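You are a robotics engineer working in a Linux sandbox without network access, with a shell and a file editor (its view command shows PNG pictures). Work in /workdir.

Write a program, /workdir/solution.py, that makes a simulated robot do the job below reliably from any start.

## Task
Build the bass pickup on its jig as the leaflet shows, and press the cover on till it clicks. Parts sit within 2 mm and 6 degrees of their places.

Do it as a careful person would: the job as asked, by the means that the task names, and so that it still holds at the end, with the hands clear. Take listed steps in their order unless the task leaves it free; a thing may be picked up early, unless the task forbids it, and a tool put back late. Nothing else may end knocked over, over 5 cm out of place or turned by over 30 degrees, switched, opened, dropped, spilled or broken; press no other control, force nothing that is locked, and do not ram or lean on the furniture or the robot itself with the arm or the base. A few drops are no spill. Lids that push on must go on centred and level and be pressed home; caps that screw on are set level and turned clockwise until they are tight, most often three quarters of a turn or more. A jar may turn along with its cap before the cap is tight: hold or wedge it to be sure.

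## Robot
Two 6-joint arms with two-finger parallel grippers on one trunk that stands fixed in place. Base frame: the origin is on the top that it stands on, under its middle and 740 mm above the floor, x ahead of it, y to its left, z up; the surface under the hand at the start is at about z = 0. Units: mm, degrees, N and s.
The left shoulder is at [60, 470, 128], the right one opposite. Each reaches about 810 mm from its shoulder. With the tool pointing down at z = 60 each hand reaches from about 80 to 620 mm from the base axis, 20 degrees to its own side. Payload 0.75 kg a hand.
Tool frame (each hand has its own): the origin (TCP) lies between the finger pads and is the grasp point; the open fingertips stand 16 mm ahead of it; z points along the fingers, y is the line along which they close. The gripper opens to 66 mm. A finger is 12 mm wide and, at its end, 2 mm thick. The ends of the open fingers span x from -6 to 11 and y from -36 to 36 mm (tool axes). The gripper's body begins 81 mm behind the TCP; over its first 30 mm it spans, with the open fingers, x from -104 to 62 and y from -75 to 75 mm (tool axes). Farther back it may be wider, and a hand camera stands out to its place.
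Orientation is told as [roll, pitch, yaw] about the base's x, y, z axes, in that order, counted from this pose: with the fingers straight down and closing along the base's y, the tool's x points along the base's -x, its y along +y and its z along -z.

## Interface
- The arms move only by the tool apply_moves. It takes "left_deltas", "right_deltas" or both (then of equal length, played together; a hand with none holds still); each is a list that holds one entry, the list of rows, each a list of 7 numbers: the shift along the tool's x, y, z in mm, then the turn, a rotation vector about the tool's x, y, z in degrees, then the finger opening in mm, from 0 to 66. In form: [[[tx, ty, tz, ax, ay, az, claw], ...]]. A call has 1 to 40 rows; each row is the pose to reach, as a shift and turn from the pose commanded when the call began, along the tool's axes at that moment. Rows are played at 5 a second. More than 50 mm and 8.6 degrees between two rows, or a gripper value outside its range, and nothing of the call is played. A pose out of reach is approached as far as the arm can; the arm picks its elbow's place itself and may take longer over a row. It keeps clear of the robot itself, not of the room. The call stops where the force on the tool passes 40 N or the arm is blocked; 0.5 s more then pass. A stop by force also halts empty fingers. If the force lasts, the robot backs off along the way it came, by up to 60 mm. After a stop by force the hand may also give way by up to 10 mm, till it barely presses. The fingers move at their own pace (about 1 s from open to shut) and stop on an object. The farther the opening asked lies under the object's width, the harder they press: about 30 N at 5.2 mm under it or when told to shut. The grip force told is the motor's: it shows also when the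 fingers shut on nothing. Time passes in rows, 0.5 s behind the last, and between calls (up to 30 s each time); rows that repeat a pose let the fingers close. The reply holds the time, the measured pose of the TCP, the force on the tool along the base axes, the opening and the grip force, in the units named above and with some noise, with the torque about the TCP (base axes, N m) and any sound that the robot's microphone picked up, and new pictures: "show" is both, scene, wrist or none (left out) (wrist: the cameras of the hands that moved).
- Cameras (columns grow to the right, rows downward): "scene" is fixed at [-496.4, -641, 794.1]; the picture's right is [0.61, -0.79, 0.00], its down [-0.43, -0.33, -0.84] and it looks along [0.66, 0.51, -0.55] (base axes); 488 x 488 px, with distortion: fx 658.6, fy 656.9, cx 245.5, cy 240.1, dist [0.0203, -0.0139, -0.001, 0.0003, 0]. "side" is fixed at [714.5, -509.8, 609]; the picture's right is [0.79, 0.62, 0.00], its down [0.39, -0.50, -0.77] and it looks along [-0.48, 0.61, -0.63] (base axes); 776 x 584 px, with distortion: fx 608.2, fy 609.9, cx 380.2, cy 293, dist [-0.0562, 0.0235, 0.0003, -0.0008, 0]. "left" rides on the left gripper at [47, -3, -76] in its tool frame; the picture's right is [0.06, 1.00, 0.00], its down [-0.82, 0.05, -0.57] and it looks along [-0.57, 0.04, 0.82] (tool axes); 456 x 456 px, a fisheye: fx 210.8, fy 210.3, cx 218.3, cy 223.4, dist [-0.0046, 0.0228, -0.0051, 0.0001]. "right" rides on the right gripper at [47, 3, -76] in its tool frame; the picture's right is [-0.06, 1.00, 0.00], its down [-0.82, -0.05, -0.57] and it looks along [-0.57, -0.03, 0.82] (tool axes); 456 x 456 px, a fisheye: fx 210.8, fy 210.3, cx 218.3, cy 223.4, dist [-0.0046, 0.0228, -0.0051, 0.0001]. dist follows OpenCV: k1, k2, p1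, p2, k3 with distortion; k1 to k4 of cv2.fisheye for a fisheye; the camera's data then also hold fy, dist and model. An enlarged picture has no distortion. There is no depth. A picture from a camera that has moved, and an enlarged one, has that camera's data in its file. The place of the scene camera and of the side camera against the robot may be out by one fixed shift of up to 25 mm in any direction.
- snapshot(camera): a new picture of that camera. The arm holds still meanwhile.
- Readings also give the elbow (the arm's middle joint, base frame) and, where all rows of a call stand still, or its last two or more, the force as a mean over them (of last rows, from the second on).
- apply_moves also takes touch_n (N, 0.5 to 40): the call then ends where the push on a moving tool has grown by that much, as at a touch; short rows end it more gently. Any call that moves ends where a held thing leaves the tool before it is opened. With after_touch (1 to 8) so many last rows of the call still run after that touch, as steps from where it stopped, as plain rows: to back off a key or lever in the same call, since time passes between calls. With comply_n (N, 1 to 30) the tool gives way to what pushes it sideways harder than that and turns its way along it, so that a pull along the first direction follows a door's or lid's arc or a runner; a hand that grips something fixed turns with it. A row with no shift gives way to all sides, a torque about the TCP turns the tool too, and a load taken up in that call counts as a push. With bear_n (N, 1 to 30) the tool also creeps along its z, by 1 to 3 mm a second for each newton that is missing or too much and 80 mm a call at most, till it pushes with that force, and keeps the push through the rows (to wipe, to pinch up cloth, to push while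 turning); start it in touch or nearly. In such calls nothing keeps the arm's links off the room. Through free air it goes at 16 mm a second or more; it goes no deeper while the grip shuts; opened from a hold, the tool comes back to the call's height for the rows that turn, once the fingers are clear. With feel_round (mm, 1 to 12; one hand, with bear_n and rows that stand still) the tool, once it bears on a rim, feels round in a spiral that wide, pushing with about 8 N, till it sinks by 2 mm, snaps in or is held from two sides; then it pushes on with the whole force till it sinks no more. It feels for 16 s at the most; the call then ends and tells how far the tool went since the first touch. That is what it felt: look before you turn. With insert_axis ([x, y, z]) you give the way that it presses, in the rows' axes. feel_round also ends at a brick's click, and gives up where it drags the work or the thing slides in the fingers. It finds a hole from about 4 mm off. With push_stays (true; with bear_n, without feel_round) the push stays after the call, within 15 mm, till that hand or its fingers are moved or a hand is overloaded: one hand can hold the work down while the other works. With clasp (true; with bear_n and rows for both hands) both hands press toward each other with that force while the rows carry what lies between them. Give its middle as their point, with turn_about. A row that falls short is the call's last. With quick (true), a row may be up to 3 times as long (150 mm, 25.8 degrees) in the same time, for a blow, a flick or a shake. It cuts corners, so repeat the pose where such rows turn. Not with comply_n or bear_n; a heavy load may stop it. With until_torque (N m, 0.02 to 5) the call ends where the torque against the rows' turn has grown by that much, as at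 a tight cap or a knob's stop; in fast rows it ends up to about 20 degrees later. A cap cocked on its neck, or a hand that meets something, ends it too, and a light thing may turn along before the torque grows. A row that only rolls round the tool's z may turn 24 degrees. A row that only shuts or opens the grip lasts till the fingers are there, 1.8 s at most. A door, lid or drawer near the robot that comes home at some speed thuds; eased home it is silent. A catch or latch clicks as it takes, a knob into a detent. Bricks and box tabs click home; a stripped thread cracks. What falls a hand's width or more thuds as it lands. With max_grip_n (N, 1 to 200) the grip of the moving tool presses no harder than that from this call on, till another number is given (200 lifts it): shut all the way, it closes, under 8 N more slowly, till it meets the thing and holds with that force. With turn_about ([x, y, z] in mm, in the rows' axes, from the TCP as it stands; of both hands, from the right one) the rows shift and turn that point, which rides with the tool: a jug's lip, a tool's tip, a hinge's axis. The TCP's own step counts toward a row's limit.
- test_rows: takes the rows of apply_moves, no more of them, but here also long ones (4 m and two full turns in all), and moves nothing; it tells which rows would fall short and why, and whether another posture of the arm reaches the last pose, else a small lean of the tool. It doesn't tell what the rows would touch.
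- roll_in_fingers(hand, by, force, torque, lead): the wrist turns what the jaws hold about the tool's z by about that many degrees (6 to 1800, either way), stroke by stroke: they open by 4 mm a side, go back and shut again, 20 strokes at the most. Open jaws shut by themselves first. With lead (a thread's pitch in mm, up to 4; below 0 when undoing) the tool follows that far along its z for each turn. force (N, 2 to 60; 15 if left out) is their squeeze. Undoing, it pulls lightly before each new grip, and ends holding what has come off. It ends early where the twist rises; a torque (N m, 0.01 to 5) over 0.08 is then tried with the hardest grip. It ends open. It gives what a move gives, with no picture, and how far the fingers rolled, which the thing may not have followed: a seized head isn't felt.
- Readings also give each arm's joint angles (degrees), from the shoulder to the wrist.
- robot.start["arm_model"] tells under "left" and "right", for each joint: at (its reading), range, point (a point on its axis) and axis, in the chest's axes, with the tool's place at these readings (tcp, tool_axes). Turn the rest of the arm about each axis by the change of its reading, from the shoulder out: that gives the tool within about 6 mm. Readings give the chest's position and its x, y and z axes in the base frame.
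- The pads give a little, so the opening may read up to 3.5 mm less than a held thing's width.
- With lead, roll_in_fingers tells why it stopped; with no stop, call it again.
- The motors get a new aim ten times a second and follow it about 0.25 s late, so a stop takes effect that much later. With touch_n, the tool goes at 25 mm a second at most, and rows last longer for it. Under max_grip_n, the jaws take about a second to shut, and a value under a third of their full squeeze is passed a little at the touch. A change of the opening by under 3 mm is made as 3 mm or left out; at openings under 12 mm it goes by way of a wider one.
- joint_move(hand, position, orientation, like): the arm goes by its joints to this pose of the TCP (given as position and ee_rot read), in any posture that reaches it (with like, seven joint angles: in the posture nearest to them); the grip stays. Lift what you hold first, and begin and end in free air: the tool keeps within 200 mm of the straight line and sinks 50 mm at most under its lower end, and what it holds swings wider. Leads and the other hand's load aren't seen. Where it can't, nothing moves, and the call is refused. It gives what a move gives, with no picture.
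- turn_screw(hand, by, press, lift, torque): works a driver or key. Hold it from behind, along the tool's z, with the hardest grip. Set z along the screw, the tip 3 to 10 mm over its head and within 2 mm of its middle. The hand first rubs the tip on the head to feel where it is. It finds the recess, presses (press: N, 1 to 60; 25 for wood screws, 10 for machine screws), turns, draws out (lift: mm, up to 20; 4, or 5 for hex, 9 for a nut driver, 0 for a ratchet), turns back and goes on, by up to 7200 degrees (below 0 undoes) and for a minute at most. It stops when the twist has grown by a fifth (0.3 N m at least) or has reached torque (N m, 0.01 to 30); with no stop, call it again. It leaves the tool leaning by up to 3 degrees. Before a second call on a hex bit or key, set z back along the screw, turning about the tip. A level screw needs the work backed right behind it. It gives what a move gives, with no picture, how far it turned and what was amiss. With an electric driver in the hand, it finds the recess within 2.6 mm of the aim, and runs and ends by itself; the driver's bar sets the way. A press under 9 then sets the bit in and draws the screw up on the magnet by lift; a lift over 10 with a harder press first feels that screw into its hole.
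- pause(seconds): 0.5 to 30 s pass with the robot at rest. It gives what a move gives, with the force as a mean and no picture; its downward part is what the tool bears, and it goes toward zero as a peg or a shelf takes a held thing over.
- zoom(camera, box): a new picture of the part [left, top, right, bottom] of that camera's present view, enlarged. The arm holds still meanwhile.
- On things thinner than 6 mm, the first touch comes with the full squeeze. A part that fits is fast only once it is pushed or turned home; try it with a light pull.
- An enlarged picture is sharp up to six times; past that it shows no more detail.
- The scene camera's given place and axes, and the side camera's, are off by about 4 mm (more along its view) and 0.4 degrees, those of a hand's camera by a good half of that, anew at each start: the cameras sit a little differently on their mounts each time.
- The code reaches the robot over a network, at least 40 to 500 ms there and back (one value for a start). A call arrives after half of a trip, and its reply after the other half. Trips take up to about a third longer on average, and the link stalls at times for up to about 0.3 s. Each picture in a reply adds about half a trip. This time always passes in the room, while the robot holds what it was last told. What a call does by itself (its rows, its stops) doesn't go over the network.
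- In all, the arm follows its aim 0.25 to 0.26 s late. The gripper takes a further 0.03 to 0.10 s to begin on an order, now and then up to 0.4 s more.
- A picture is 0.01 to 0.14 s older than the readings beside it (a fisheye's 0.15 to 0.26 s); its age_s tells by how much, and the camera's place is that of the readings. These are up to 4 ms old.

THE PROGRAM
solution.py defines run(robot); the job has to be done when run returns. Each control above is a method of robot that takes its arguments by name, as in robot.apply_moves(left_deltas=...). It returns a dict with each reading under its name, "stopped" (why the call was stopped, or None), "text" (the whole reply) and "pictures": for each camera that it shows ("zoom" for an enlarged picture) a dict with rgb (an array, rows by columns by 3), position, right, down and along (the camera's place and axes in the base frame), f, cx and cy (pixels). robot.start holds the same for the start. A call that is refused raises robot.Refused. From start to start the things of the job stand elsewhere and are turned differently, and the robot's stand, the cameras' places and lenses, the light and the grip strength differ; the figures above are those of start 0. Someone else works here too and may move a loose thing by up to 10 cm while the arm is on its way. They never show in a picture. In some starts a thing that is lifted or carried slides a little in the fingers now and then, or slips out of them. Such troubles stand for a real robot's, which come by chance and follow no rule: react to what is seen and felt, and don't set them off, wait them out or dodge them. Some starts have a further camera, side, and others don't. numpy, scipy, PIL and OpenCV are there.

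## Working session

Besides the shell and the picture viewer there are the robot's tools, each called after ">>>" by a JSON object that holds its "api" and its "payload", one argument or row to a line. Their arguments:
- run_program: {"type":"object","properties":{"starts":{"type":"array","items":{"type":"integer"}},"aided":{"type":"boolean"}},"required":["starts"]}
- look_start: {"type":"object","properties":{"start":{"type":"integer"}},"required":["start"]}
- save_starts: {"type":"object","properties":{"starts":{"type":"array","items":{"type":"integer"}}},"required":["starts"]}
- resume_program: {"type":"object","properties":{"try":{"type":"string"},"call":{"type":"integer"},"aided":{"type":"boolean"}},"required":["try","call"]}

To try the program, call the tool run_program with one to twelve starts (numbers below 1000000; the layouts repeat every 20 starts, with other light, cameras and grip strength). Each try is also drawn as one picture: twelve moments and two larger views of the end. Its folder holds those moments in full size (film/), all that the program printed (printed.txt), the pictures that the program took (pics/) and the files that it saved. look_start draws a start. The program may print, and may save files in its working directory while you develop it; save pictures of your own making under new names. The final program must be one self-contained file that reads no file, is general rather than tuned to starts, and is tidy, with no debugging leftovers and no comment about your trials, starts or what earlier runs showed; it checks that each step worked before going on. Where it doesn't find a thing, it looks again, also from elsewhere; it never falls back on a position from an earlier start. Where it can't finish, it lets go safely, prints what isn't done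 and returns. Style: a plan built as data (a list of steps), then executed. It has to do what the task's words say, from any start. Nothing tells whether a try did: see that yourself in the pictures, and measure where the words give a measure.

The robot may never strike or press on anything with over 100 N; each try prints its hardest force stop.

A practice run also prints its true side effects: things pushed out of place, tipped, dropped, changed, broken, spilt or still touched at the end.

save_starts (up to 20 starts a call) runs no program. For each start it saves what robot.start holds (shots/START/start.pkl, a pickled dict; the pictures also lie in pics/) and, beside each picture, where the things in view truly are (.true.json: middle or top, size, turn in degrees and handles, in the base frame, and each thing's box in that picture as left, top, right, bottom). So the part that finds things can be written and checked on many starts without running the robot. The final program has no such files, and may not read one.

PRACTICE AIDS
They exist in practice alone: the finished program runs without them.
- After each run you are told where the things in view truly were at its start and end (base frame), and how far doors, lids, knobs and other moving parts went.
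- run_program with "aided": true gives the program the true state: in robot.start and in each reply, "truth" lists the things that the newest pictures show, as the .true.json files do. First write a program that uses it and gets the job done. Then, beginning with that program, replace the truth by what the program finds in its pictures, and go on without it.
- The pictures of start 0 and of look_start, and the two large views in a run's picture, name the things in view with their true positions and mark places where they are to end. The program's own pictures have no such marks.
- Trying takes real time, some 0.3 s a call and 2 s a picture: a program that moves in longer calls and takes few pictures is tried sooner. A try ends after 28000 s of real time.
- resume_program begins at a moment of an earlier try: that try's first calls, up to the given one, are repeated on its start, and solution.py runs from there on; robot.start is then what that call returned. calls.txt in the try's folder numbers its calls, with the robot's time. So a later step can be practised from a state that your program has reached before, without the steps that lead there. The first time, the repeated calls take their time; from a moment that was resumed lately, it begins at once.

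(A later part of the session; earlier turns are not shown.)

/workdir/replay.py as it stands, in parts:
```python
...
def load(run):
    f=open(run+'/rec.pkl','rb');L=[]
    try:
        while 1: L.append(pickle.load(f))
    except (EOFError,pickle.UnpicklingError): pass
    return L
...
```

```bash
cd /workdir && cat src/h_survey.py src/j_taking.py
```

```text
# ---------------------------------------------------------------- surveying the bench

def zigzag(xs, ys):
    return [(x, y) for k, y in enumerate(ys) for x in xs[::(-1) ** k]]


SURVEY = zigzag((150, 250, 350, 430), (290, 180, 70)) + zigzag((110, 210, 310, 410), (-80, -195, -310))
WIDER_SURVEY = (zigzag((100, 200, 300, 400, 500), (350, 240, 130, 30))
                + zigzag((80, 180, 280, 380, 480), (-30, -140, -250, -360)))
STOCK = {BLOCK: 1, BOARD: 1, PLATE: 1, COVER: 1, COIL: 2, BAR: 1, POLE: 8}


def overviews(bench, places, turned=0.):
    """Enlarged pictures from straight above these places."""
    views = []
    for x, y in places:
        options = []
        for arm, yaw, height in itertools.product(bench.arms, (0, -35, 35, -70, 70, 180), (200, 240)):
            tool = tool_pose((0, 0, 0), yaw + turned)
            tool = shift(*(x, y, height) - (tool @ arm.mount)[:3, 3]) @ tool
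            rolling = np.linalg.norm(delta(arm.tool, tool)[3:])
            cost = bench.strain(arm, tool) + abs(yaw) / 10 + rolling / 20 + height / 5 + 15 * (arm.side * y < 0)
            options.append((cost, arm, tool))
        cost, arm, tool = min(options, key=lambda item: item[0])
        if cost < 120:
            bench.travel(arm, tool)
            views.append(arm.enlarge(np.array([0, -.88]), .75))
    return views


@dataclass(frozen=True, eq=False)
class Lie:
    """One way in which a kind of thing may lie, and what it then looks like from above."""
    kind: Kind
    rest: np.ndarray   # its pose when it lies so at the origin
    step: int          # the steps, in degrees, in which it is looked for
    lifts: tuple       # how far over what lies under its middle its underside may be
    spots: list        # places on its top that, like their mirror images, have this colour:
    tint: tuple        # the logarithms of red and of blue over green, and how far they may be off
    shade: tuple       # the least and the most green


def on_side(kind, **axis):
    return shift(z=kind.size[1] / 2) @ turn(**axis) @ shift(z=-kind.size[2] / 2)


FLAT, GREY, WOOD = np.eye(4), (0, 0, .17), (.22, -.28, .25)
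LIES = (Lie(BLOCK, FLAT, 4, (0,), [(80, 68, 14)], WOOD, (30, 255)),
        Lie(BOARD, FLAT, 4, (0,), [(80, 64, 8)], WOOD, (30, 255)),
        Lie(PLATE, FLAT, 3, (0, 8), [(26, 17, 2)], (.17, -.75, .33), (50, 255)),
        Lie(COVER, FLAT, 4, (0, 8), [(19, 0, 22)], (.04, -.2, .2), (110, 255)),
        Lie(COIL, FLAT, 4, (-6, 0, 8), [(19, 6, 13)], GREY, (15, 170)),
        Lie(COIL, on_side(COIL, x=90), 4, (0,), [(22, 1.5, 21)], (.6, -.6, .45), (15, 255)),
        Lie(BAR, FLAT, 4, (0, 8), [(22, 2, 6)], GREY, (10, 150)),
        Lie(BAR, on_side(BAR, x=90), 4, (0,), [(22, .5, 12)], GREY, (10, 150)),
        Lie(POLE, FLAT, 180, (-8, 0), [(1.3, 1.3, 23)], GREY, (45, 255)),
        Lie(POLE, on_side(POLE, y=90), 10, (0,), [(7, .8, 9.5), (3, 2.6, 8.7)], GREY, (45, 255)))


def looks_right(views, lie, at):
    """The share of the pictures in which a thing has its colour there, and its surroundings another."""
    spots = np.vstack([np.multiply(lie.spots, (*signs, 1)) for signs in QUADRANTS])
    extent = np.abs(Thing(lie.kind, lie.rest).corners()).max(0)
    around = np.c_[outline(*extent[:2] + 5, 5, 2), np.full(12, extent[2] / 2)]
    votes = []
    for view in views:
        placed = [apply(inv(view.pose) @ at @ inv(lie.rest), points) for points in (spots, around)]
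        placed = [points[view.shows(points)] for points in placed]
        if min(map(len, placed)):
            inside, outside = (sample(view.rgb, view.project(points)[None])[0] for points in placed)
            logs = np.log(inside + 10.)
            tinted = np.linalg.norm(logs[:, ::2] - logs[:, 1:2] - lie.tint[:2], axis=1) < lie.tint[2]
            lit = (inside[:, 1] >= lie.shade[0]) & (inside[:, 1] <= lie.shade[1])
            contrast = np.log(outside + 10.) - np.median(logs[tinted & lit] if (tinted & lit).any() else logs, axis=0)
            alike = (np.ptp(contrast, axis=1) < .13) & (np.abs(contrast[:, 1]) < .3)
            votes.append(min(len(lie.spots) * np.mean(tinted & lit), 1) * np.clip(1.4 - 3 * alike.mean(), 0, 1))
    return np.sum(votes) / max(len(votes), 1.5)


class Sweep:
    """The edges that several pictures agree on, on level planes at one height after another."""

    def __init__(self, views):
        nadirs = np.array([view.pose[:2, 3] for view in views])
        self.corner = np.floor(nadirs.min(0) - 170)
        self.size = [fft.next_fast_len(int(side)) for side in np.ptp(nadirs, axis=0)[::-1] + 342]
        self.views, self.spectra = views, {}

    def spectrum(self, height):
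        if height not in self.spectra:
            total, count = np.zeros(self.size, np.complex64), np.zeros(self.size, np.float32)
            for view in self.views:
                column, row = (view.pose[:2, 3] - 170 - self.corner).astype(int)
                low = self.corner + (column, row)
                image, valid = top_view(view, view.image, height, (low, low + 340), 1)
                window = np.s_[row:row + 340, column:column + 340]
                total[window] += edge_field(image, .8).view(np.complex64)[..., 0] * valid
                count[window] += valid
            self.spectra[height] = fft.fft2(total / np.maximum(count + .3, 2.3))
        return self.spectra[height]

    def floor(self, things):
        """The height of what a thing would lie on, for each pixel."""
        heights = np.zeros(self.size, np.uint8)
        tops = [apply(thing.pose, top) for thing in things for top in thing.kind.shape.tops
                if np.ptp(top, axis=0).max() > 30 and tilt(thing.pose) < 4]
        for top in sorted(tops, key=lambda ring: ring[:, 2].mean()):
            cv2.fillConvexPoly(heights, np.int32(np.round(top[:, :2] - self.corner)), round(top[:, 2].mean()))
        return heights

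    def candidates(self, lie, things):
        """The poses in which a thing that lies so suits the edges best, with their merits."""
        shape = lie.kind.shape
        slants = (0, -65, -40, 40, 65) if lie.kind is POLE and tilt(lie.rest) > 45 else (0,)
        i = np.unique(np.hstack([shape.seen_from(apply(inv(lie.rest) @ turn(x=slant), 1e4 * UP)) for slant in slants]))
        points = apply(lie.rest, shape.points[i])
        run = shape.directions[i] @ lie.rest[:2, :3].T @ (1, 1j)
        usual = np.median(points[:, 2])
        weights = shape.weights[i] * (np.abs(points[:, 2] - usual) < 5) * (np.abs(run) > .5)
        floor, feet = self.floor(things), {}
        for height, lift in itertools.product(np.unique(floor).tolist(), lie.lifts):
            if lift >= 0 or height == BLOCK.size[2]:
                feet[height + lift] = feet.get(height + lift, False) | (floor == height)
        best, yaws, heights = np.zeros((3, *self.size), np.float32)
        for yaw in range(0, 180, lie.step):
            kernel = stamp(points[:, :2] @ turn(z=yaw)[:2, :2].T,
                           -run ** 2 * np.exp(2j * yaw * DEG) * weights / weights.sum(), 1)
            wanted, half = fft.fft2(kernel, self.size).conj(), len(kernel) // 2
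            for foot, allowed in feet.items():
                merit = fft.ifft2(self.spectrum(2 * round((foot + usual) / 2)) * wanted).real
                merit = np.roll(merit, (half, half), (0, 1))
                better = allowed & (merit > best)
                best[better], yaws[better], heights[better] = merit[better], yaw, foot
        peaks = np.argwhere((best >= cv2.dilate(best, np.ones((9, 9)))) & (best > .13))
        return [(best[peak], shift(*self.corner + peak[::-1], heights[peak]) @ turn(z=yaws[peak]) @ lie.rest)
                for peak in sorted(map(tuple, peaks), key=lambda peak: -best[peak])[:250]]


def in_the_clear(bench, thing):
    """Whether a thing could be there without lying inside the leaflet's stand or a known thing."""
    half = np.array(thing.kind.size) / 2
    core = apply(thing.pose, np.linspace(-1, 1, 9)[:, None] * half * np.where(half == half.max(), .85, 0) + half * UP)
    if bench.leaflet is not None and leaflet_distance(bench.leaflet, core.mean(0)[None])[0] < 8:
        return False
    if any(other.kind is thing.kind and np.linalg.norm(other.middle - thing.middle) < 8 for other in bench.vacant):
        return False
    if thing.kind is POLE:
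        return all(other.distance(np.vstack([core[4:], core[4:] + 6 * UP])).min() > (4 if other.kind is POLE else 1.5) for other in bench.things)
    return all(other.distance(core).min() > 1.5 for other in bench.things)


def recognise(bench, views):
    """Adds what the pictures show to the things on the bench, till the stock is complete."""
    sweeps = [Sweep(own) for own in ([view for view in views if view.arm == arm.hand] for arm in bench.arms) if own]
    for kind, count in STOCK.items():
        if bench.count(kind) >= count:
            continue
        supports = [thing for thing in bench.things
                    if thing.kind in (BLOCK, BOARD) or bench.dropped and (thing.host or thing is bench.jig)]
        found = []
        for sweep, lie in itertools.product(sweeps, [lie for lie in LIES if lie.kind is kind]):
            clear = (item for item in sweep.candidates(lie, supports) if in_the_clear(bench, Thing(kind, item[1])))
            found += [(merit * looks_right(sweep.views, lie, at), sweep.views, lie, at)
                      for merit, at in itertools.islice(clear, 8 + 4 * count)]
        for score, own, lie, at in sorted(found, key=lambda item: -item[0]):
            thing = Thing(kind, at)
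            if score > .12 and in_the_clear(bench, thing):
                dbg('found', kind.name, score, thing.middle, tilt(at), bench.count(kind) < count, *[at] * hasattr(bench, 'test'))  #DBG
                if bench.count(kind) < count:
                    if kind is not POLE:
                        lean = .1 if kind in (BLOCK, BOARD) else 3
                        thing.pose, _ = fit(own, kind.shape, at, kind.spread(4, 4, lean, lean / 3, lean, 3), (4, 3, 2, 1.5),
                                            frame=at @ inv(lie.rest))
                    bench.things.append(thing)


def survey(bench):
    """Finds all loose things anew, each time from other places."""
    places = WIDER_SURVEY if bench.surveys % 3 == 2 else SURVEY
    views = overviews(bench, places, (0, 25, -25)[bench.surveys % 3])
    bench.surveys += 1
    bench.things = [thing for thing in bench.things if thing.host or thing is bench.jig]
    recognise(bench, views)
    bench.stale = False
    keep(bench, 'survey', views)  #DBG
# ---------------------------------------------------------------- taking a part and putting it down

def measure(bench, arm, thing):
    """Looks closely at a loose part and corrects its pose; tells whether it was about there."""
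    kind, others = thing.kind, bench.others(thing)
    view = arm.look(thing.corners(), 14 if kind is POLE else 22)
    frame = shift(*thing.middle)
    keep(None, 'measure', view, thing, others)  #DBG
    if kind is POLE:
        lying = abs(thing.pose[2, 2]) < .7
        starts = hunt(view, kind.shape, thing.pose, 9, (-8, 0, 8) if lying else (0,), others, frame)
        at, quality = best_fit([view], kind.shape, starts, (5, 5, .3, .2, .2, 8 * lying), others=others, frame=frame)
    else:
        starts = hunt(view, kind.shape, thing.pose, 22, (-4, 0, 4), others, frame)
        at, quality = best_fit([view], kind.shape, starts, kind.spread(8, 8, 1.5, 1.5, 1.5, 4), others=others, frame=frame)
        if quality < .7:
            centre = thing.pose @ shift(z=kind.size[2] / 2)
            for roll, pitch in itertools.product((-8, 0, 8), (-16, -8, 0, 8, 16)):
                guess = centre @ turn(roll, pitch) @ inv(centre) @ thing.pose
                starts += hunt(view, kind.shape, guess, 22, (0,), others, frame, count=2)
            at, quality = best_fit([view], kind.shape, starts, (12, 12, 5, 8, 8, 5), others=others, frame=frame,
                                   reaches=(4, 3, 2, 1.5, .8, .5))
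    dbg('measure', kind.name, quality, delta(thing.pose, at) if quality else '')  #DBG
    show(view, (kind.shape, at if quality else thing.pose, others), tag='measure')  #DBG
    if quality < .45:
        bench.forget(thing)
        bench.vacant = bench.vacant[-3:] + [thing] * (kind is POLE)
        raise Setback(f'the {kind.name} is not where it was seen')
    change = np.linalg.norm(delta(thing.pose, at).reshape(2, 3), axis=1).max()
    thing.pose = at
    return change < 7


def clear_above(thing, tool, gap):
    """The tool raised till the fingertips are so far above the part's middle section."""
    half = np.array(thing.kind.size) / 2
    top = thing.middle[2] + np.abs(thing.pose[2, :3]) @ np.minimum(half, (12, 99, 99))
    return raised(tool, top + gap - apply(tool, TIP)[2])


def approach(bench, thing, seat):
    """Brings a hand over a part; gives the move that suits the part as it is seen from there."""
    for _ in range(3):
        move = plan_move(bench, thing, seat)
        arm, thing.pose = move.hold.arm, move.start
        tool = clear_above(thing, thing.pose @ move.hold.tool, 24)
        if tool[2, 2] > -.8:
            closing = heading(tool @ turn(z=90)) - 90
            tool, _ = bench.easiest(arm, [tool_pose(apply(tool, TIP), closing, lean) for lean in (-5, -20, -30)])
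        arm.opening = OPEN
        bench.travel(arm, tool)
        if measure(bench, arm, thing):
            break
    return move


def take(bench, thing, move):
    """Picks up the part that the hand is over."""
    arm, tool = move.hold.arm, thing.pose @ move.hold.tool
    arm.opening = move.opening
    bench.travel(arm, clear_above(thing, tool, 7))
    arm.settle(clear_above(thing, tool, 5), 1.2, 2.5)
    arm.settle(tool, .9, .8, 6, 5)
    dbg('at grasp', delta(tool, arm.tool))  #DBG
    if arm.tip[2] - apply(tool, TIP)[2] < 3:
        arm.grip(0., 7)
    dbg('closed', arm.width, delta(tool, arm.tool))  #DBG
    if not move.hold.width - 4 < arm.width < move.hold.width + 1.5:
        bench.awkward.append(tool)
        arm.grip(move.opening)
        raise Setback(f'the fingers did not get the {thing.kind.name}')
    centred = inv(arm.tool) @ thing.pose
    arm.load, arm.held = thing, shift(y=-apply(centred, (0, 0, thing.kind.size[2] / 2))[1]) @ centred
    arm.move(raised(arm.tool, 30), pace=6)


def sight_held(arm, view, others=(), radius=0.):
    """Corrects the pose of the part in the fingers by a picture."""
    kind, start, pads = arm.load.kind, view.tool @ arm.held, view.tool @ shift(*TIP - 4 * UP)
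    slight = (radius if kind.relief == 1 else 0, (-4, 0, 4), kind.spread(2, .7, 2, 1, 4, 1))
    for radius, turns, spread in (slight, (10, range(-24, 25, 4), (3, .7, 3, 1, 4, 1))):
        starts = hunt(view, kind.shape, start, radius, turns, others, pads, (0, 2, 4)) if radius else []
        at, quality = best_fit([view], kind.shape, [start] + starts, spread, frame=pads,
                               others=others, reaches=(1.5, 1, .6, .4))
        dbg(' held', quality, delta(start, at), 'f', view.focal[0])  #DBG
        if quality > .5:
            arm.held, arm.load.pose = inv(view.tool) @ at, at
            return
    show(view, (kind.shape, at, others), tag='badheld')  #DBG
    raise Setback(f'the {kind.name} cannot be made out in the fingers')


def let_go(arm):
    """Opens the fingers a little and draws them off the part."""
    arm.grip(min(arm.width + 9, OPEN))
    arm.load = None
    back = arm.tool @ shift(z=-10) if abs(arm.tool[2, 1]) > .5 else raised(arm.tool, 10)
    arm.move(back, raised(back, 25), pace=6)
    arm.grip(OPEN, 3)


def put_down(bench, arm, goal):
    """Sets the held part down on the table."""
    thing = arm.load
    bench.travel(arm, raised(goal @ inv(arm.held), 25))
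    sight_held(arm, arm.look(Thing(thing.kind, arm.tool @ arm.held).corners()), radius=3)
    arm.settle(raised(goal @ inv(arm.held), 4), 3., 1., 3)
    arm.move(raised(goal @ inv(arm.held), -1), pace=2.5, free=False)
    thing.pose = goal @ inv(tipped(thing.kind)) if 20 < tilt(goal) < 70 else goal
    let_go(arm)


def put_aside(bench, arm):
    """Sets the held part down on the nearest free spot that suits the arm."""
    rest = rest_for(arm.load.kind, inv(arm.held))
    goals = [spot @ rest for spot in itertools.islice(free_spots(bench, arm.load, arm.tip), 400)]
    put_down(bench, arm, min(goals, key=lambda goal: bench.strain(arm, goal @ inv(arm.held))
                             + np.linalg.norm(goal[:3, 3] - arm.tip) / 30))


def clear_hands(bench):
    """Gets both hands empty and above the things, whatever they were doing."""
    for arm in bench.arms:
        if arm.load is not None:
            arm.grip(0., 7)
            if arm.width < 2.5:
                bench.forget(arm.load)
                arm.load, bench.dropped = None, True
        if arm.tip[2] < 60 or arm.adrift:
            arm.move(bench.lifted(arm, arm.tool), pace=8, free=False)
        if arm.adrift:
            arm.jump(arm.tool)
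        if arm.load is not None:
            put_aside(bench, arm)
        arm.opening = OPEN
```

```bash
cd /workdir && cat src/k_seating.py src/l_job.py; cat solution.py; cat devrun.py; cat build.py
```

```text
# ---------------------------------------------------------------- seating a part

class JigMoved(Setback):
    """The jig is not where it was last seen."""


def sight_work(bench, views, host, radius=0., others=()):
    """Corrects the pose of the jig with all that is on it, and then that of the host alone."""
    jig, shape, others = bench.jig, bench.work(), list(others)
    starts = [jig.pose] + (hunt(views[-1], shape, jig.pose, radius, (-2, 0, 2), others, count=2) if radius else [])
    at, quality = best_fit(views, shape, starts, (3, 3, 1, .5, .5, 2), others=others,
                           reaches=(3, 1.5, .8, .5) if radius else (1.5, .8, .5))
    dbg(' work', quality, delta(jig.pose, at))  #DBG
    if quality < .4:
        show(views[-1], (shape, at, others), tag='badwork')  #DBG
        raise JigMoved('the jig is not where it was')
    jig.pose = at
    if host is not jig:
        at, quality = fit(views, host.kind.shape, host.host.pose @ host.seat, (.5, .5, .1, .05, .05, .4),
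                          (1, .6, .4), others + bench.others(host))
        dbg(' host', quality, delta(host.host.pose @ host.seat, at))  #DBG
        host.pose = at


def find_work(bench, arm):
    """Finds the jig again after it was moved."""
    bench.jig.pose = facing(level(search_jig(bench, arm)), bench.jig.pose)


def sight(bench, arm, host, seat, radius=0.):
    """Looks at the held part and at its seat; gives how far the one is from the other."""
    kind = arm.load.kind
    arm.load.pose = arm.tool @ arm.held
    wide = [arm.look(bench.jig.corners(), 0)] if radius else []
    entering = Thing(kind, host.pose @ seat @ shift(z=kind.entry))
    view = arm.look(np.vstack([arm.load.corners(), entering.corners()]), 18)
    sight_held(arm, view, [(host.kind.shape, host.pose)] * (kind is POLE), min(radius, 3))
    sight_work(bench, [view] + wide, host, radius, [(kind.shape, arm.load.pose)])
    off = delta(host.pose @ seat, arm.load.pose)
    show(view, (kind.shape, arm.load.pose, [(host.kind.shape, host.pose)] * (kind is POLE)), (bench.work(), bench.jig.pose, [(kind.shape, arm.load.pose)]), tag='sight')  #DBG
    dbg('sight', off, 'F', arm.force)  #DBG
    return off


def is_guided(kind, off):
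    """Whether a part that is so far from its seat has entered its guides."""
    return off[2] < kind.guided and abs(off[1]) < (.9 if kind is BAR else 2) and abs(off[0]) < 2


def seat_part(bench, arm, host, seat):
    """Brings the held part down into its guides on the host and lets it go."""
    kind = arm.load.kind

    def over(height):
        return host.pose @ seat @ shift(z=height) @ inv(arm.held)

    def arrive():
        bench.travel(arm, over(max(kind.entry + 14, 28)))
        sight(bench, arm, host, seat, 10)

    try:
        arrive()
    except JigMoved:
        find_work(bench, arm)
        arrive()
    for attempt in range(5):
        for _ in range(3):
            arm.settle(over(kind.entry + 4), 1., 1.5, 3)
            if np.hypot(*sight(bench, arm, host, seat)[:2]) < 1.5:
                break
        arm.move(over(kind.entry - 4.5), pace=2.5, free=False)
        if is_guided(kind, sight(bench, arm, host, seat)):
            break
        rubbing = over(kind.entry - 6)
        arm.move(rubbing, pace=2.5, free=False)
        for radius in (.7, 1.2):
            arm.circle(rubbing, radius)
        if is_guided(kind, sight(bench, arm, host, seat)):
            break
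    else:
        raise Setback(f'the {kind.name} does not go onto its seat')
    dbg('IN', kind.name, attempt)  #DBG
    arm.move(over(kind.release), pace=2.5, free=False)
    arm.load.pose = host.pose @ seat
    let_go(arm)


def inspect(bench, arm, thing, host, seat):
    """Looks for a part on its seat or above it; gives how far off it is, or None if it is not there."""
    kind, due = thing.kind, Thing(thing.kind, host.pose @ seat)
    eye = due.middle + 140 * UP + 95 * unit(arm.tool[:3, 0] * (1, 1, 0))
    slanting = bench.lifted(arm, shift(*eye - (arm.tool @ arm.mount)[:3, 3]) @ arm.tool, 78)
    if bench.strain(arm, slanting) < 40:
        bench.travel(arm, slanting)
    view = arm.look(np.vstack([due.corners(), host.corners() if kind is not PLATE else due.corners()]), 15)
    sight_work(bench, [view], host, 4, [(kind.shape, due.pose)])
    due, others = host.pose @ seat, bench.others(thing)
    keep(None, 'inspect', view, Thing(kind, due), others)  #DBG
    slants = (0,) if kind is POLE else (0, -5, 5)
    starts = [due @ shift(z=height) @ turn(y=slant)
              for height, slant in itertools.product(np.arange(0, kind.entry, 3), slants) if height or not slant]
    spread = (.3, .3, 12, 1, 1, .01) if kind is POLE else kind.spread(1, 1, 5, 3, 3, 1)
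    fits = [fit([view], kind.shape, start, spread, (2, 1.5, .8, .5), others) for start in starts]
    at, quality = max(fits, key=lambda item: item[1] - .004 * abs(delta(due, item[0])[2]))
    show(view, (kind.shape, at, others), tag='check')  #DBG
    dbg('CHECK', kind.name, quality, delta(due, at))  #DBG
    if quality < .45 or delta(due, at)[2] < (-1.5 if kind is POLE else -3):
        return None
    thing.pose = at
    return delta(due, at)


def is_home(kind, off):
    return np.abs(off[:2]).max() < 1.9 and off[2] < {COVER: 2.6, POLE: 3.2}.get(kind, 1.9) and np.abs(off[3:]).max() < 4


def fingertips_on(bench, thing, host, arms):
    """Brings closed fingertips just over the middle of a part's top; gives the arm and its pose there."""
    def top():
        return apply(thing.pose, (0, 0, 2 if thing.kind is PLATE else thing.kind.size[2]))

    def cost(arm, yaw, lean):
        tool = tool_pose(top(), yaw, lean)
        return (bench.strain(arm, tool) + .5 * abs(lean) + .5 * max(lean, 0) + 10 * arms.index(arm)
                + np.linalg.norm(delta(arm.tool, tool)[3:]) / 60)

    arm, yaw, lean = min(itertools.product(arms, range(0, 360, 30), (0, -10, -20, -30)), key=lambda way: cost(*way))
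    arm.opening = 0.
    bench.travel(arm, raised(tool_pose(top(), yaw, lean), 25))
    on_jig = inv(bench.jig.pose) @ thing.pose
    sight_work(bench, [arm.look(bench.jig.corners(), 0)], host, 10, [] if thing.host else [(thing.kind.shape, thing.pose)])
    thing.pose = bench.jig.pose @ on_jig
    tool = tool_pose(top(), yaw, lean)
    arm.settle(raised(tool, 5), 1., 2., 3)
    return arm, tool


def nudge_down(bench, arm, thing, host, seat):
    """Pushes a part that has stuck on its way down, and lifts the hand off it again."""
    proud = delta(host.pose @ seat, thing.pose)[2]
    arm, tool = fingertips_on(bench, thing, host, [arm] + [other for other in bench.arms if other is not arm])
    arm.move(raised(tool, -min(proud + 3, 16)), pace=2.5, free=False)
    arm.move(raised(tool, 30), pace=6)
    arm.grip(OPEN)
    return arm


def make_sure(bench, arm, thing, host, seat):
    """Checks a part that was let go over its seat, helps it down, and counts it as built in."""
    for nudges_left in (2, 1, 0):
        off = inspect(bench, arm, thing, host, seat)
        if off is None:
            bench.forget(thing)
            bench.dropped = True
            break
        if is_home(thing.kind, off):
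            thing.host, thing.seat, thing.place = host, seat, seat @ twist(off * [1, 1, 0, 0, 0, 1])
            return
        if not nudges_left or np.abs(off[:2]).max() > 2.5:
            break
        arm = nudge_down(bench, arm, thing, host, seat)
    raise Setback(f'the {thing.kind.name} does not lie on its seat')
# ---------------------------------------------------------------- the job

def build_in(bench, kind, host_kind, host_number, seat):
    """Fetches a part of this kind and seats it on a part that is built in already."""
    host = bench.built(host_kind)[host_number]
    if bench.stale or not bench.loose(kind):
        survey(bench)
    if not bench.loose(kind):
        bench.vacant.clear()
        raise Setback(f'no loose {kind.name} is to be seen')
    thing = min(bench.loose(kind), key=lambda part: np.linalg.norm(part.middle - host.middle))
    for _ in range(4):
        move = approach(bench, thing, host.pose @ seat)
        arm = move.hold.arm
        keep(bench, 'take')  #DBG
        take(bench, thing, move)
        if move.final:
            spin = turn(z=heading(inv(host.pose @ seat) @ move.goal))
            seat_part(bench, arm, host, seat @ spin)
            return make_sure(bench, arm, thing, host, seat)
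        put_down(bench, arm, move.goal)
    raise Setback(f'the {kind.name} cannot be brought to its seat')


def press_home(bench):
    """Presses on the middle of the cover, ever harder, till it clicks."""
    cover = bench.built(COVER)[0]
    try:
        arm, tool = fingertips_on(bench, cover, cover.host, bench.arms)
    except JigMoved:
        find_work(bench, bench.arms[0])
        raise
    arm.move(raised(tool, -4), pace=2.5, free=False)
    for depth in range(8, 48, 3):
        arm.push(raised(tool, -depth))
        dbg('press', depth, arm.tip - apply(tool, TIP), arm.force, arm.reply.get('heard'))  #DBG
        if arm.reply.get('heard'):
            break
    heard = arm.reply.get('heard')
    arm.push(raised(tool, 2))
    arm.move(raised(tool, 35), pace=6)
    if not heard:
        raise Setback('the cover did not click')


def stand_clear(bench):
    for arm in bench.arms:
        bench.park(arm)


@dataclass(frozen=True)
class Step:
    title: str
    action: object
    arguments: tuple = ()


PLAN = [
    Step('getting the hands ready', get_ready),
    Step('finding the jig', calibrate),
    Step('baseplate on the jig', build_in, (PLATE, JIG, 0, shift(z=26))),
    Step('ferrite bar between the lugs', build_in, (BAR, PLATE, 0, shift(z=2))),
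    *[Step(f'coil {number + 1} on its pins', build_in, (COIL, PLATE, 0, shift(0, y, 8.25)))
      for number, y in enumerate(COIL_ROWS)],
    *[Step(f'pole {slot + 1} in coil {number + 1}', build_in, (POLE, COIL, number, shift(x, 0, -6.25)))
      for number in range(2) for slot, x in enumerate(POLE_SLOTS)],
    Step('cover over the coils', build_in, (COVER, PLATE, 0, shift(z=2))),
    Step('pressing the cover home', press_home),
]
FINISH = Step('taking the hands clear', stand_clear)


def carry_out(bench, step, attempts=6):
    """Tries a step, each time beginning with empty hands; tells whether it got done."""
    for _ in range(attempts):
        try:
            clear_hands(bench)
            step.action(bench, *step.arguments)
            return True
        except (Setback, bench.robot.Refused) as setback:
            print(f'{step.title}: {setback}')
            dbg('SETBACK', step.title, setback)  #DBG
    return False


def run(robot):
    bench = Bench(robot)
    steps = list(PLAN)
    while steps and carry_out(bench, steps[0]):
        dbg('DONE', steps[0].title)  #DBG
        steps.pop(0)
        keep(bench, 'step', len(PLAN) - len(steps))  #DBG
    carry_out(bench, FINISH)
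    if steps:
        print('Not done:', '; '.join(step.title for step in steps))
    else:
        print('The pickup is built and its cover has clicked home.')
import sys
sys.path.insert(0,'/workdir')
from devrun import *
def run(robot):
    M.run(start(robot))
import pickle,sys,time,traceback,numpy as np,cv2
sys.path.insert(0,'/workdir')
import main as M
np.set_printoptions(precision=2,suppress=True,linewidth=200)
def slim(r):
    r=dict(r)
    if 'pictures' in r: r['pictures']={k:{a:b for a,b in p.items()} for k,p in r['pictures'].items()}
    return r
class Rec:
    def __init__(s,robot):
        s.robot=robot;s.start=robot.start;s.Refused=robot.Refused;s.n=0;s.t=0;s.f=open('rec.pkl','wb');pickle.dump(slim(robot.start),s.f)
        s.truth=robot.start.get('truth',[])
    def __getattr__(s,name):
        def call(**k):
            r=getattr(s.robot,name)(**k);s.n+=1;s.t=r.get('t',s.t)
            pickle.dump((name,k,slim(r)),s.f)
            if r.get('truth'): s.truth=r['truth']
            if r.get('stopped') or 'sound' in r.get('text','') or 'click' in r.get('text',''): dbg('!!',r.get('stopped'),[l for l in r['text'].split('\n') if not l.startswith(('left_','right_','chest'))])
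            return r
        return call
R=[None];LOG=[None];FITS=[]
def dbg(*a):
    print('[%d %.0fs]'%(R[0].n,R[0].t),*[np.round(x,2) if isinstance(x,float) else x for x in a],file=LOG[0],flush=True)
def show(view,*items,tag=''):
    im=cv2.resize(view.rgb[...,::-1],None,fx=1.5,fy=1.5,interpolation=cv2.INTER_CUBIC).copy()
    for (shape,at,others),col in zip(items,[(255,0,255),(0,255,255),(0,0,255),(255,255,0)]*9):
        for p in view.edges(shape,at,others)[1]: cv2.circle(im,tuple(np.round(((p+.5)*1.5-.5)*16).astype(int)),10,col,-1,cv2.LINE_AA,4)
    cv2.imwrite('o%04d_%s.jpg'%(R[0].n,tag),im)
MOV=[]
def dbg2(*a): pickle.dump((R[0].n,)+a,MOV[0]);MOV[0].flush()
M.dbg2=dbg2;M.dbg=dbg;M.show=show
def start(robot):
    R[0]=Rec(robot);LOG[0]=open('dbg.txt','w');MOV[:]=[open('mov.pkl','wb')];return R[0]
def save_state(bench,name,extra=None):
    arms=[{k:v for k,v in a.__dict__.items() if k not in('robot','reply')} for a in bench.arms]
    pickle.dump((arms,{k:v for k,v in bench.__dict__.items() if k not in('robot','arms')},extra),open(name,'wb'))
def true_things(bench,truth):
    K={'brass baseplate':M.PLATE,'ferrite bar':M.BAR,'copper coil':M.COIL,'steel pole':M.POLE,'pickup cover':M.COVER,'pole block':M.BLOCK,'shell board':M.BOARD}
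    for t in truth:
        if t['name'] in K and t['tilt']==0:
            k=K[t['name']];bench.things.append(M.Thing(k,M.shift(*t['centre'][:2],t['foot_top_z'][0])@M.turn(z=t['yaw']+(90 if k in(M.BLOCK,M.BOARD) else 0))))
        if 'leaflet' in t['name']: bench.leaflet=M.shift(*t['centre'][:2])@M.turn(z=t['yaw']+90)@M.shift(-96.5)
def load_state(robot,name):
    arms,rest,extra=pickle.load(open(name,'rb'))
    b=M.Bench.__new__(M.Bench);b.__dict__.update(rest);b.robot=robot;b.arms=[]
    for d in arms:
        a=M.Arm.__new__(M.Arm);a.__dict__.update(d);a.robot=robot;a.reply=robot.start;b.arms.append(a)
    kinds={k.name:k for k in vars(M).values() if isinstance(k,M.Kind)}
    for t in b.things: t.kind=kinds[t.kind.name]
    return b,extra
def keep(bench,tag,*extra):
    n=R[0].n
    import copy
    def lean(v):
        if isinstance(v,M.View): v=copy.copy(v);v.__dict__.pop('image',None)
        if isinstance(v,list): v=[lean(x) for x in v]
        if isinstance(v,M.Thing): v=(v.kind.name,v.pose)
        if isinstance(v,tuple) and len(v)==2 and isinstance(v[0],M.Shape): v=([k.name for k in KINDS if k.shape is v[0]][0],v[1])
        return v
    extra=[lean(e) for e in extra]
    if bench is None: pickle.dump(extra,open('k%04d_%s.pkl'%(n,tag),'wb'));return
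    b=copy.copy(bench);b.glances=[]
    save_state(b,'s%04d_%s.pkl'%(n,tag),extra)
KINDS=[k for k in vars(M).values() if isinstance(k,M.Kind)]
KIND={k.name:k for k in KINDS}
M.Kind.__reduce__=lambda s:(kind_named,(s.name,))
def kind_named(n): return KIND[n]
def revive(v):
    v.image=cv2.GaussianBlur(np.sqrt(v.rgb.astype(np.float32)+8)*16,(0,0),.7);return v
M.keep=keep
import glob
parts=[open(f).read().strip('\n') for f in sorted(glob.glob('/workdir/src/*.py'))]
open('/workdir/main.py','w').write('\n\n\n'.join(parts)+'\n')
```

```bash
cd /workdir && cat plan0.py plan1.py; ls shots; ls runs
```

```text
import sys,json,glob,pickle,time
from devrun import *
from main import *
class Rb: pass
def scene(s):
    T={}
    for f in glob.glob(f'shots/{s}/pics/*.true.json'):
        for t in json.load(open(f))['things']: T[(t['name'],tuple(t['centre']))]=t
    r=Rb();r.start=pickle.load(open(f'shots/{s}/start.pkl','rb'));b=Bench(r)
    K={'brass baseplate':PLATE,'ferrite bar':BAR,'copper coil':COIL,'steel pole':POLE,'pickup cover':COVER,'pole block':BLOCK,'shell board':BOARD,'pickup jig':JIG}
    for t in T.values():
        if 'leaflet' in t['name']: b.leaflet=shift(*t['centre'][:2])@turn(z=t['yaw']+90)@shift(-96.5);continue
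        k=K[t['name']];at=shift(*t['centre'][:2],t['foot_top_z'][0])@turn(z=t['yaw']+(90 if k in(BLOCK,BOARD) else 0))
        if t['tilt']>45: at=at@(on_side(k,y=90) if k is POLE else on_side(k,x=90))
        elif t['tilt']>0: at=shift(*t['centre'])@turn(z=t['yaw'])@turn(y=t['tilt'])@shift(z=-k.size[2]/2)
        b.things.append(Thing(k,at))
        if k is JIG: b.jig=b.things[-1]
    return b
if __name__=='__main__':
  for s in map(int,sys.argv[1:]):
    b=scene(s);log=[];M.dbg=lambda *a:log.append(a);out='%d jig %s %.0f:'%(s,b.jig.pose[:2,3],heading(b.jig.pose));t0=time.time()
    for st in PLAN[2:-1]:
        k,hk,n,seat=st.arguments;host=b.built(hk)[n]
        th=min(b.loose(k),key=lambda p:np.linalg.norm(p.middle-host.middle))
        out+=' '+k.name[:4]
        for i in range(4):
            try: m=plan_move(b,th,host.pose@seat)
            except Setback as e: out+=' FAIL';b.things.append(th);break
            d=delta(DOWN,m.hold.tool@shift(*TIP))
            out+=':%s%.0f'%(m.hold.arm.hand[0].upper(),m.cost)+('/%.0f'%d[4] if abs(d[4])>1 else '')+('x%.0f'%d[0] if abs(d[0])>1 else '')+('o%.0f'%(m.opening-m.hold.width) if m.opening-m.hold.width<10 else '')
            if m.final: break
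            th.pose=m.goal@inv(tipped(k)) if 20<tilt(m.goal)<70 else m.goal;out+='->%s'%th.pose[:2,3].round().astype(int)
        th.host,th.seat,th.place=host,seat,seat
    print(out,'%.0fs'%(time.time()-t0),flush=True)
from plan0 import *
def parts(b,arm,tool):
    a=arm.chain.posture(tool)
    if a is None: return 'unreach'
    return 'q%s st%.2f room%.0f'%((a/DEG).round().astype(int),np.linalg.norm(apply(tool,arm.chain.wrist)-arm.chain.shoulder)/arm.chain.span,b.body_room(tool))
M.dbg=lambda *a:0
for s in map(int,sys.argv[1:]):
    b=scene(s)
    for th in b.loose(POLE):
        if tilt(th.pose)<45: continue
        for yaw in range(0,180,30):
            th.pose=shift(*th.middle[:2])@turn(z=yaw)@on_side(POLE,y=90)
            if b.room(th.corners()+[0,0,1],[th])<0: continue
            t=ways_to_take(b,th)
            print(s,th.middle.round(),yaw,[(m.hold.arm.hand[0],round(m.cost),round(delta(DOWN,m.hold.tool)[4]),m.opening) for m in t[:3]],parts(b,t[0].hold.arm,t[0].start@t[0].hold.tool) if t else '', '%.0f'%crowding(b,th,t[0].start@t[0].hold.tool,t[0].opening) if t else '')
0
1
10
11
12
13
14
15
16
17
18
19
2
3
4
5
6
7
8
9
002_start0
003_start1
004_start1
005_start1
006_start1
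006_start5
007_start1
008_start1
008_start16
009_start0
010_start1
011_start1
011_start5
012_start1
012_start16
013_start18
014_start1
014_start18
015_start18
016_start0
016_start12
016_start2
016_start3
016_start5
016_start6
016_start8
016_start9
017_start3
017_start5
```

```bash
cd /workdir && python - <<'E'
import json,glob
for s in (5,6,8,9,10,13,14,19):
    T={}
    for f in glob.glob(f'shots/{s}/pics/*.true.json'):
        for t in json.load(open(f))['things']: T[(t['name'],tuple(t['centre']))]=t
    print('==',s)
    for t in T.values():
        if t['name'] in('pickup jig','pole block','shell board') or (t['name']=='steel pole' and t['tilt']>45) or 'leaflet' in t['name']:
            print('  ',t['name'],t['centre'],t['yaw'],t['tilt'],t.get('size'))
E
ls shots/5/pics; python plan1.py 5 13 19 10 2>&1 | cut -c1-220
```

```text
== 5
   pickup jig [249.0, 26.0, 17.0] -64.0 0 [170.0, 110.0, 34.0]
   steel pole [365.0, -64.0, 5.0] 3.0 90 [10.0, 10.0, 23.0]
   pole block [320.0, -165.0, 7.0] -90.0 0 [150.0, 220.0, 14.0]
   shell board [321.0, 232.0, 8.0] -81.0 0 [140.0, 220.0, 16.0]
== 6
   pickup jig [267.0, 57.0, 17.0] -64.0 0 [170.0, 110.0, 34.0]
   steel pole [189.0, -143.0, 5.0] 74.0 90 [10.0, 10.0, 23.0]
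   pickup leaflet [577.0, 80.0, 133.0] -91.0 0 [420.0, 193.0, 265.0]
   shell board [320.0, 240.0, 8.0] -90.0 0 [140.0, 220.0, 16.0]
== 8
   pickup jig [295.0, -14.0, 17.0] 110.0 0 [170.0, 110.0, 34.0]
   steel pole [185.0, -117.0, 5.0] 18.0 90 [10.0, 10.0, 23.0]
   steel pole [235.0, -312.0, 5.0] 179.0 90 [10.0, 10.0, 23.0]
   shell board [270.0, 190.0, 8.0] -90.0 0 [140.0, 220.0, 16.0]
   pole block [270.0, -215.0, 7.0] -90.0 0 [150.0, 220.0, 14.0]
== 9
   pickup jig [287.0, 39.0, 17.0] -168.0 0 [170.0, 110.0, 34.0]
   steel pole [252.0, -262.0, 5.0] -4.0 90 [10.0, 10.0, 23.0]
   pickup leaflet [533.0, 28.0, 133.0] -90.0 0 [420.0, 193.0, 265.0]
   pole block [270.0, -165.0, 7.0] -90.0 0 [150.0, 220.0, 14.0]
== 10
   pickup jig [288.0, 85.0, 17.0] 177.0 0 [170.0, 110.0, 34.0]
   steel pole [180.0, -260.0, 5.0] 19.0 90 [10.0, 10.0, 23.0]
   pickup leaflet [522.0, -48.0, 133.0] -86.0 0 [420.0, 193.0, 265.0]
   shell board [270.0, 240.0, 8.0] -90.0 0 [140.0, 220.0, 16.0]
== 13
   pickup jig [228.0, -20.0, 17.0] -135.0 0 [170.0, 110.0, 34.0]
   steel pole [280.0, -314.0, 5.0] -6.0 90 [10.0, 10.0, 23.0]
   pickup leaflet [526.0, -36.0, 133.0] -90.0 0 [420.0, 193.0, 265.0]
   shell board [279.0, 185.0, 8.0] -82.0 0 [140.0, 220.0, 16.0]
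== 14
   pickup jig [275.0, 25.0, 17.0] -98.0 0 [170.0, 110.0, 34.0]
   steel pole [259.0, -263.0, 5.0] -5.0 90 [10.0, 10.0, 23.0]
   pickup leaflet [574.0, 112.0, 133.0] -88.0 0 [420.0, 193.0, 265.0]
   pole block [320.0, -165.0, 7.0] -90.0 0 [150.0, 220.0, 14.0]
== 19
   pickup jig [220.0, 40.0, 17.0] -90.0 0 [170.0, 110.0, 34.0]
   steel pole [237.0, -261.0, 5.0] -170.0 90 [10.0, 10.0, 23.0]
   pickup leaflet [451.0, 99.0, 133.0] -91.0 0 [420.0, 193.0, 265.0]
   pole block [220.0, -165.0, 7.0] -90.0 0 [150.0, 220.0, 14.0]
000_left.json
000_left.png
000_left.true.json
000_right.json
000_right.png
000_right.true.json
000_scene.json
000_scene.png
000_scene.true.json
000_side.json
000_side.png
000_side.true.json
5 [365. -64.   5.] 0 [('r', 8, 90, 19.5), ('r', 8, 90, 19.5), ('r', 28, 45, 19.5)] q[  53   37   74    0   68 -127] st0.85 room34 0
5 [365. -64.   5.] 30 [('r', 8, 90, 19.5), ('r', 10, 90, 19.5), ('r', 88, 45, 19.5)] q[53 37 74  0 68 23] st0.85 room36 0
5 [365. -64.   5.] 60 [('r', 8, 90, 19.5), ('l', 22, 45, 19.5), ('l', 25, -50, 19.5)] q[53 37 74  0 69 -7] st0.85 room36 0
5 [365. -64.   5.] 90 [('r', 8, 90, 19.5), ('r', 8, 90, 19.5), ('l', 27, 45, 19.5)] q[ 53  37  74   0  68 143] st0.85 room34 0
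5 [365. -64.   5.] 120 [('r', 8, 90, 19.5), ('r', 8, 90, 19.5), ('r', 49, 45, 19.5)] q[ 53  37  74   0  68 113] st0.85 room34 0
5 [365. -64.   5.] 150 [('r', 8, 90, 19.5), ('r', 8, 90, 19.5), ('r', 106, 45, 19.5)] q[53 37 74  0 68 83] st0.85 room34 0
13 [ 280. -314.    5.] 0 [('r', 8, 90, 19.5), ('r', 8, 90, 19.5), ('r', 37, -50, 19.5)] q[  35   -1  135    0   46 -145] st0.47 room34 0
13 [ 280. -314.    5.] 30 [('r', 8, 90, 19.5), ('r', 65, 45, 19.5)] q[ 35  -1 135   0  46   5] st0.47 room34 0
13 [ 280. -314.    5.] 60 [('r', 8, 90, 19.5), ('r', 8, 90, 19.5), ('r', 52, 45, 19.5)] q[ 35  -1 135   0  46 -25] st0.47 room34 0
13 [ 280. -314.    5.] 90 [('r', 8, 90, 19.5), ('r', 8, 90, 19.5), ('r', 23, -50, 19.5)] q[ 35  -1 135   0  46 125] st0.47 room34 0
13 [ 280. -314.    5.] 120 [('r', 8, 90, 19.5), ('r', 8, 90, 19.5), ('r', 18, 45, 19.5)] q[ 35  -1 135   0  46  95] st0.47 room34 0
13 [ 280. -314.    5.] 150 [('r', 8, 90, 19.5), ('r', 8, 90, 19.5), ('r', 27, -50, 19.5)] q[ 35  -1 135   0  46  65] st0.47 room34 0
19 [ 237. -261.    5.] 0 [('r', 8, 90, 19.5), ('r', 8, 90, 19.5), ('r', 32, -50, 19.5)] q[  50    0  134    0   46 -130] st0.48 room34 0
19 [ 237. -261.    5.] 30 [('r', 8, 90, 19.5), ('r', 13, 90, 19.5), ('r', 59, 45, 19.5)] q[ 50   0 134   0  46  20] st0.48 room34 0
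19 [ 237. -261.    5.] 60 [('r', 8, 90, 19.5), ('r', 61, 45, 19.5), ('r', 65, 90, 19.5)] q[ 50   0 134   0  46 -10] st0.48 room34 0
19 [ 237. -261.    5.] 90 [('r', 8, 90, 19.5), ('r', 8, 90, 19.5), ('r', 32, -50, 19.5)] q[ 50   0 134   0  46 140] st0.48 room34 0
19 [ 237. -261.    5.] 120 [('r', 8, 90, 19.5), ('r', 8, 90, 19.5), ('r', 19, 45, 19.5)] q[ 50   0 134   0  46 110] st0.48 room34 0
19 [ 237. -261.    5.] 150 [('r', 8, 90, 19.5), ('r', 9, 90, 19.5), ('r', 22, 45, 19.5)] q[  50    0  134    0   46 -100] st0.48 room34 0
10 [ 180. -260.    5.] 0 [('r', 8, 90, 19.5), ('r', 8, 90, 19.5), ('r', 25, -50, 19.5)] q[  60   -6  141    0   45 -120] st0.43 room35 0
10 [ 180. -260.    5.] 30 [('r', 8, 90, 19.5), ('r', 8, 90, 19.5), ('r', 42, 45, 19.5)] q[  60   -6  141    0   45 -150] st0.43 room38 0
10 [ 180. -260.    5.] 60 [('r', 8, 90, 19.5)] q[ 60  -6 141   0  45   0] st0.43 room34 0
10 [ 180. -260.    5.] 90 [('r', 8, 90, 19.5), ('r', 8, 90, 19.5), ('r', 43, -50, 19.5)] q[ 60  -6 141   0  45 150] st0.43 room34 0
10 [ 180. -260.    5.] 120 [('r', 8, 90, 19.5), ('r', 8, 90, 19.5), ('r', 20, 45, 19.5)] q[ 60  -6 141   0  45 120] st0.43 room34 0
10 [ 180. -260.    5.] 150 [('r', 8, 90, 19.5), ('r', 8, 90, 19.5), ('r', 20, 45, 19.5)] q[ 60  -6 141   0  45  90] st0.43 room34 0
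```

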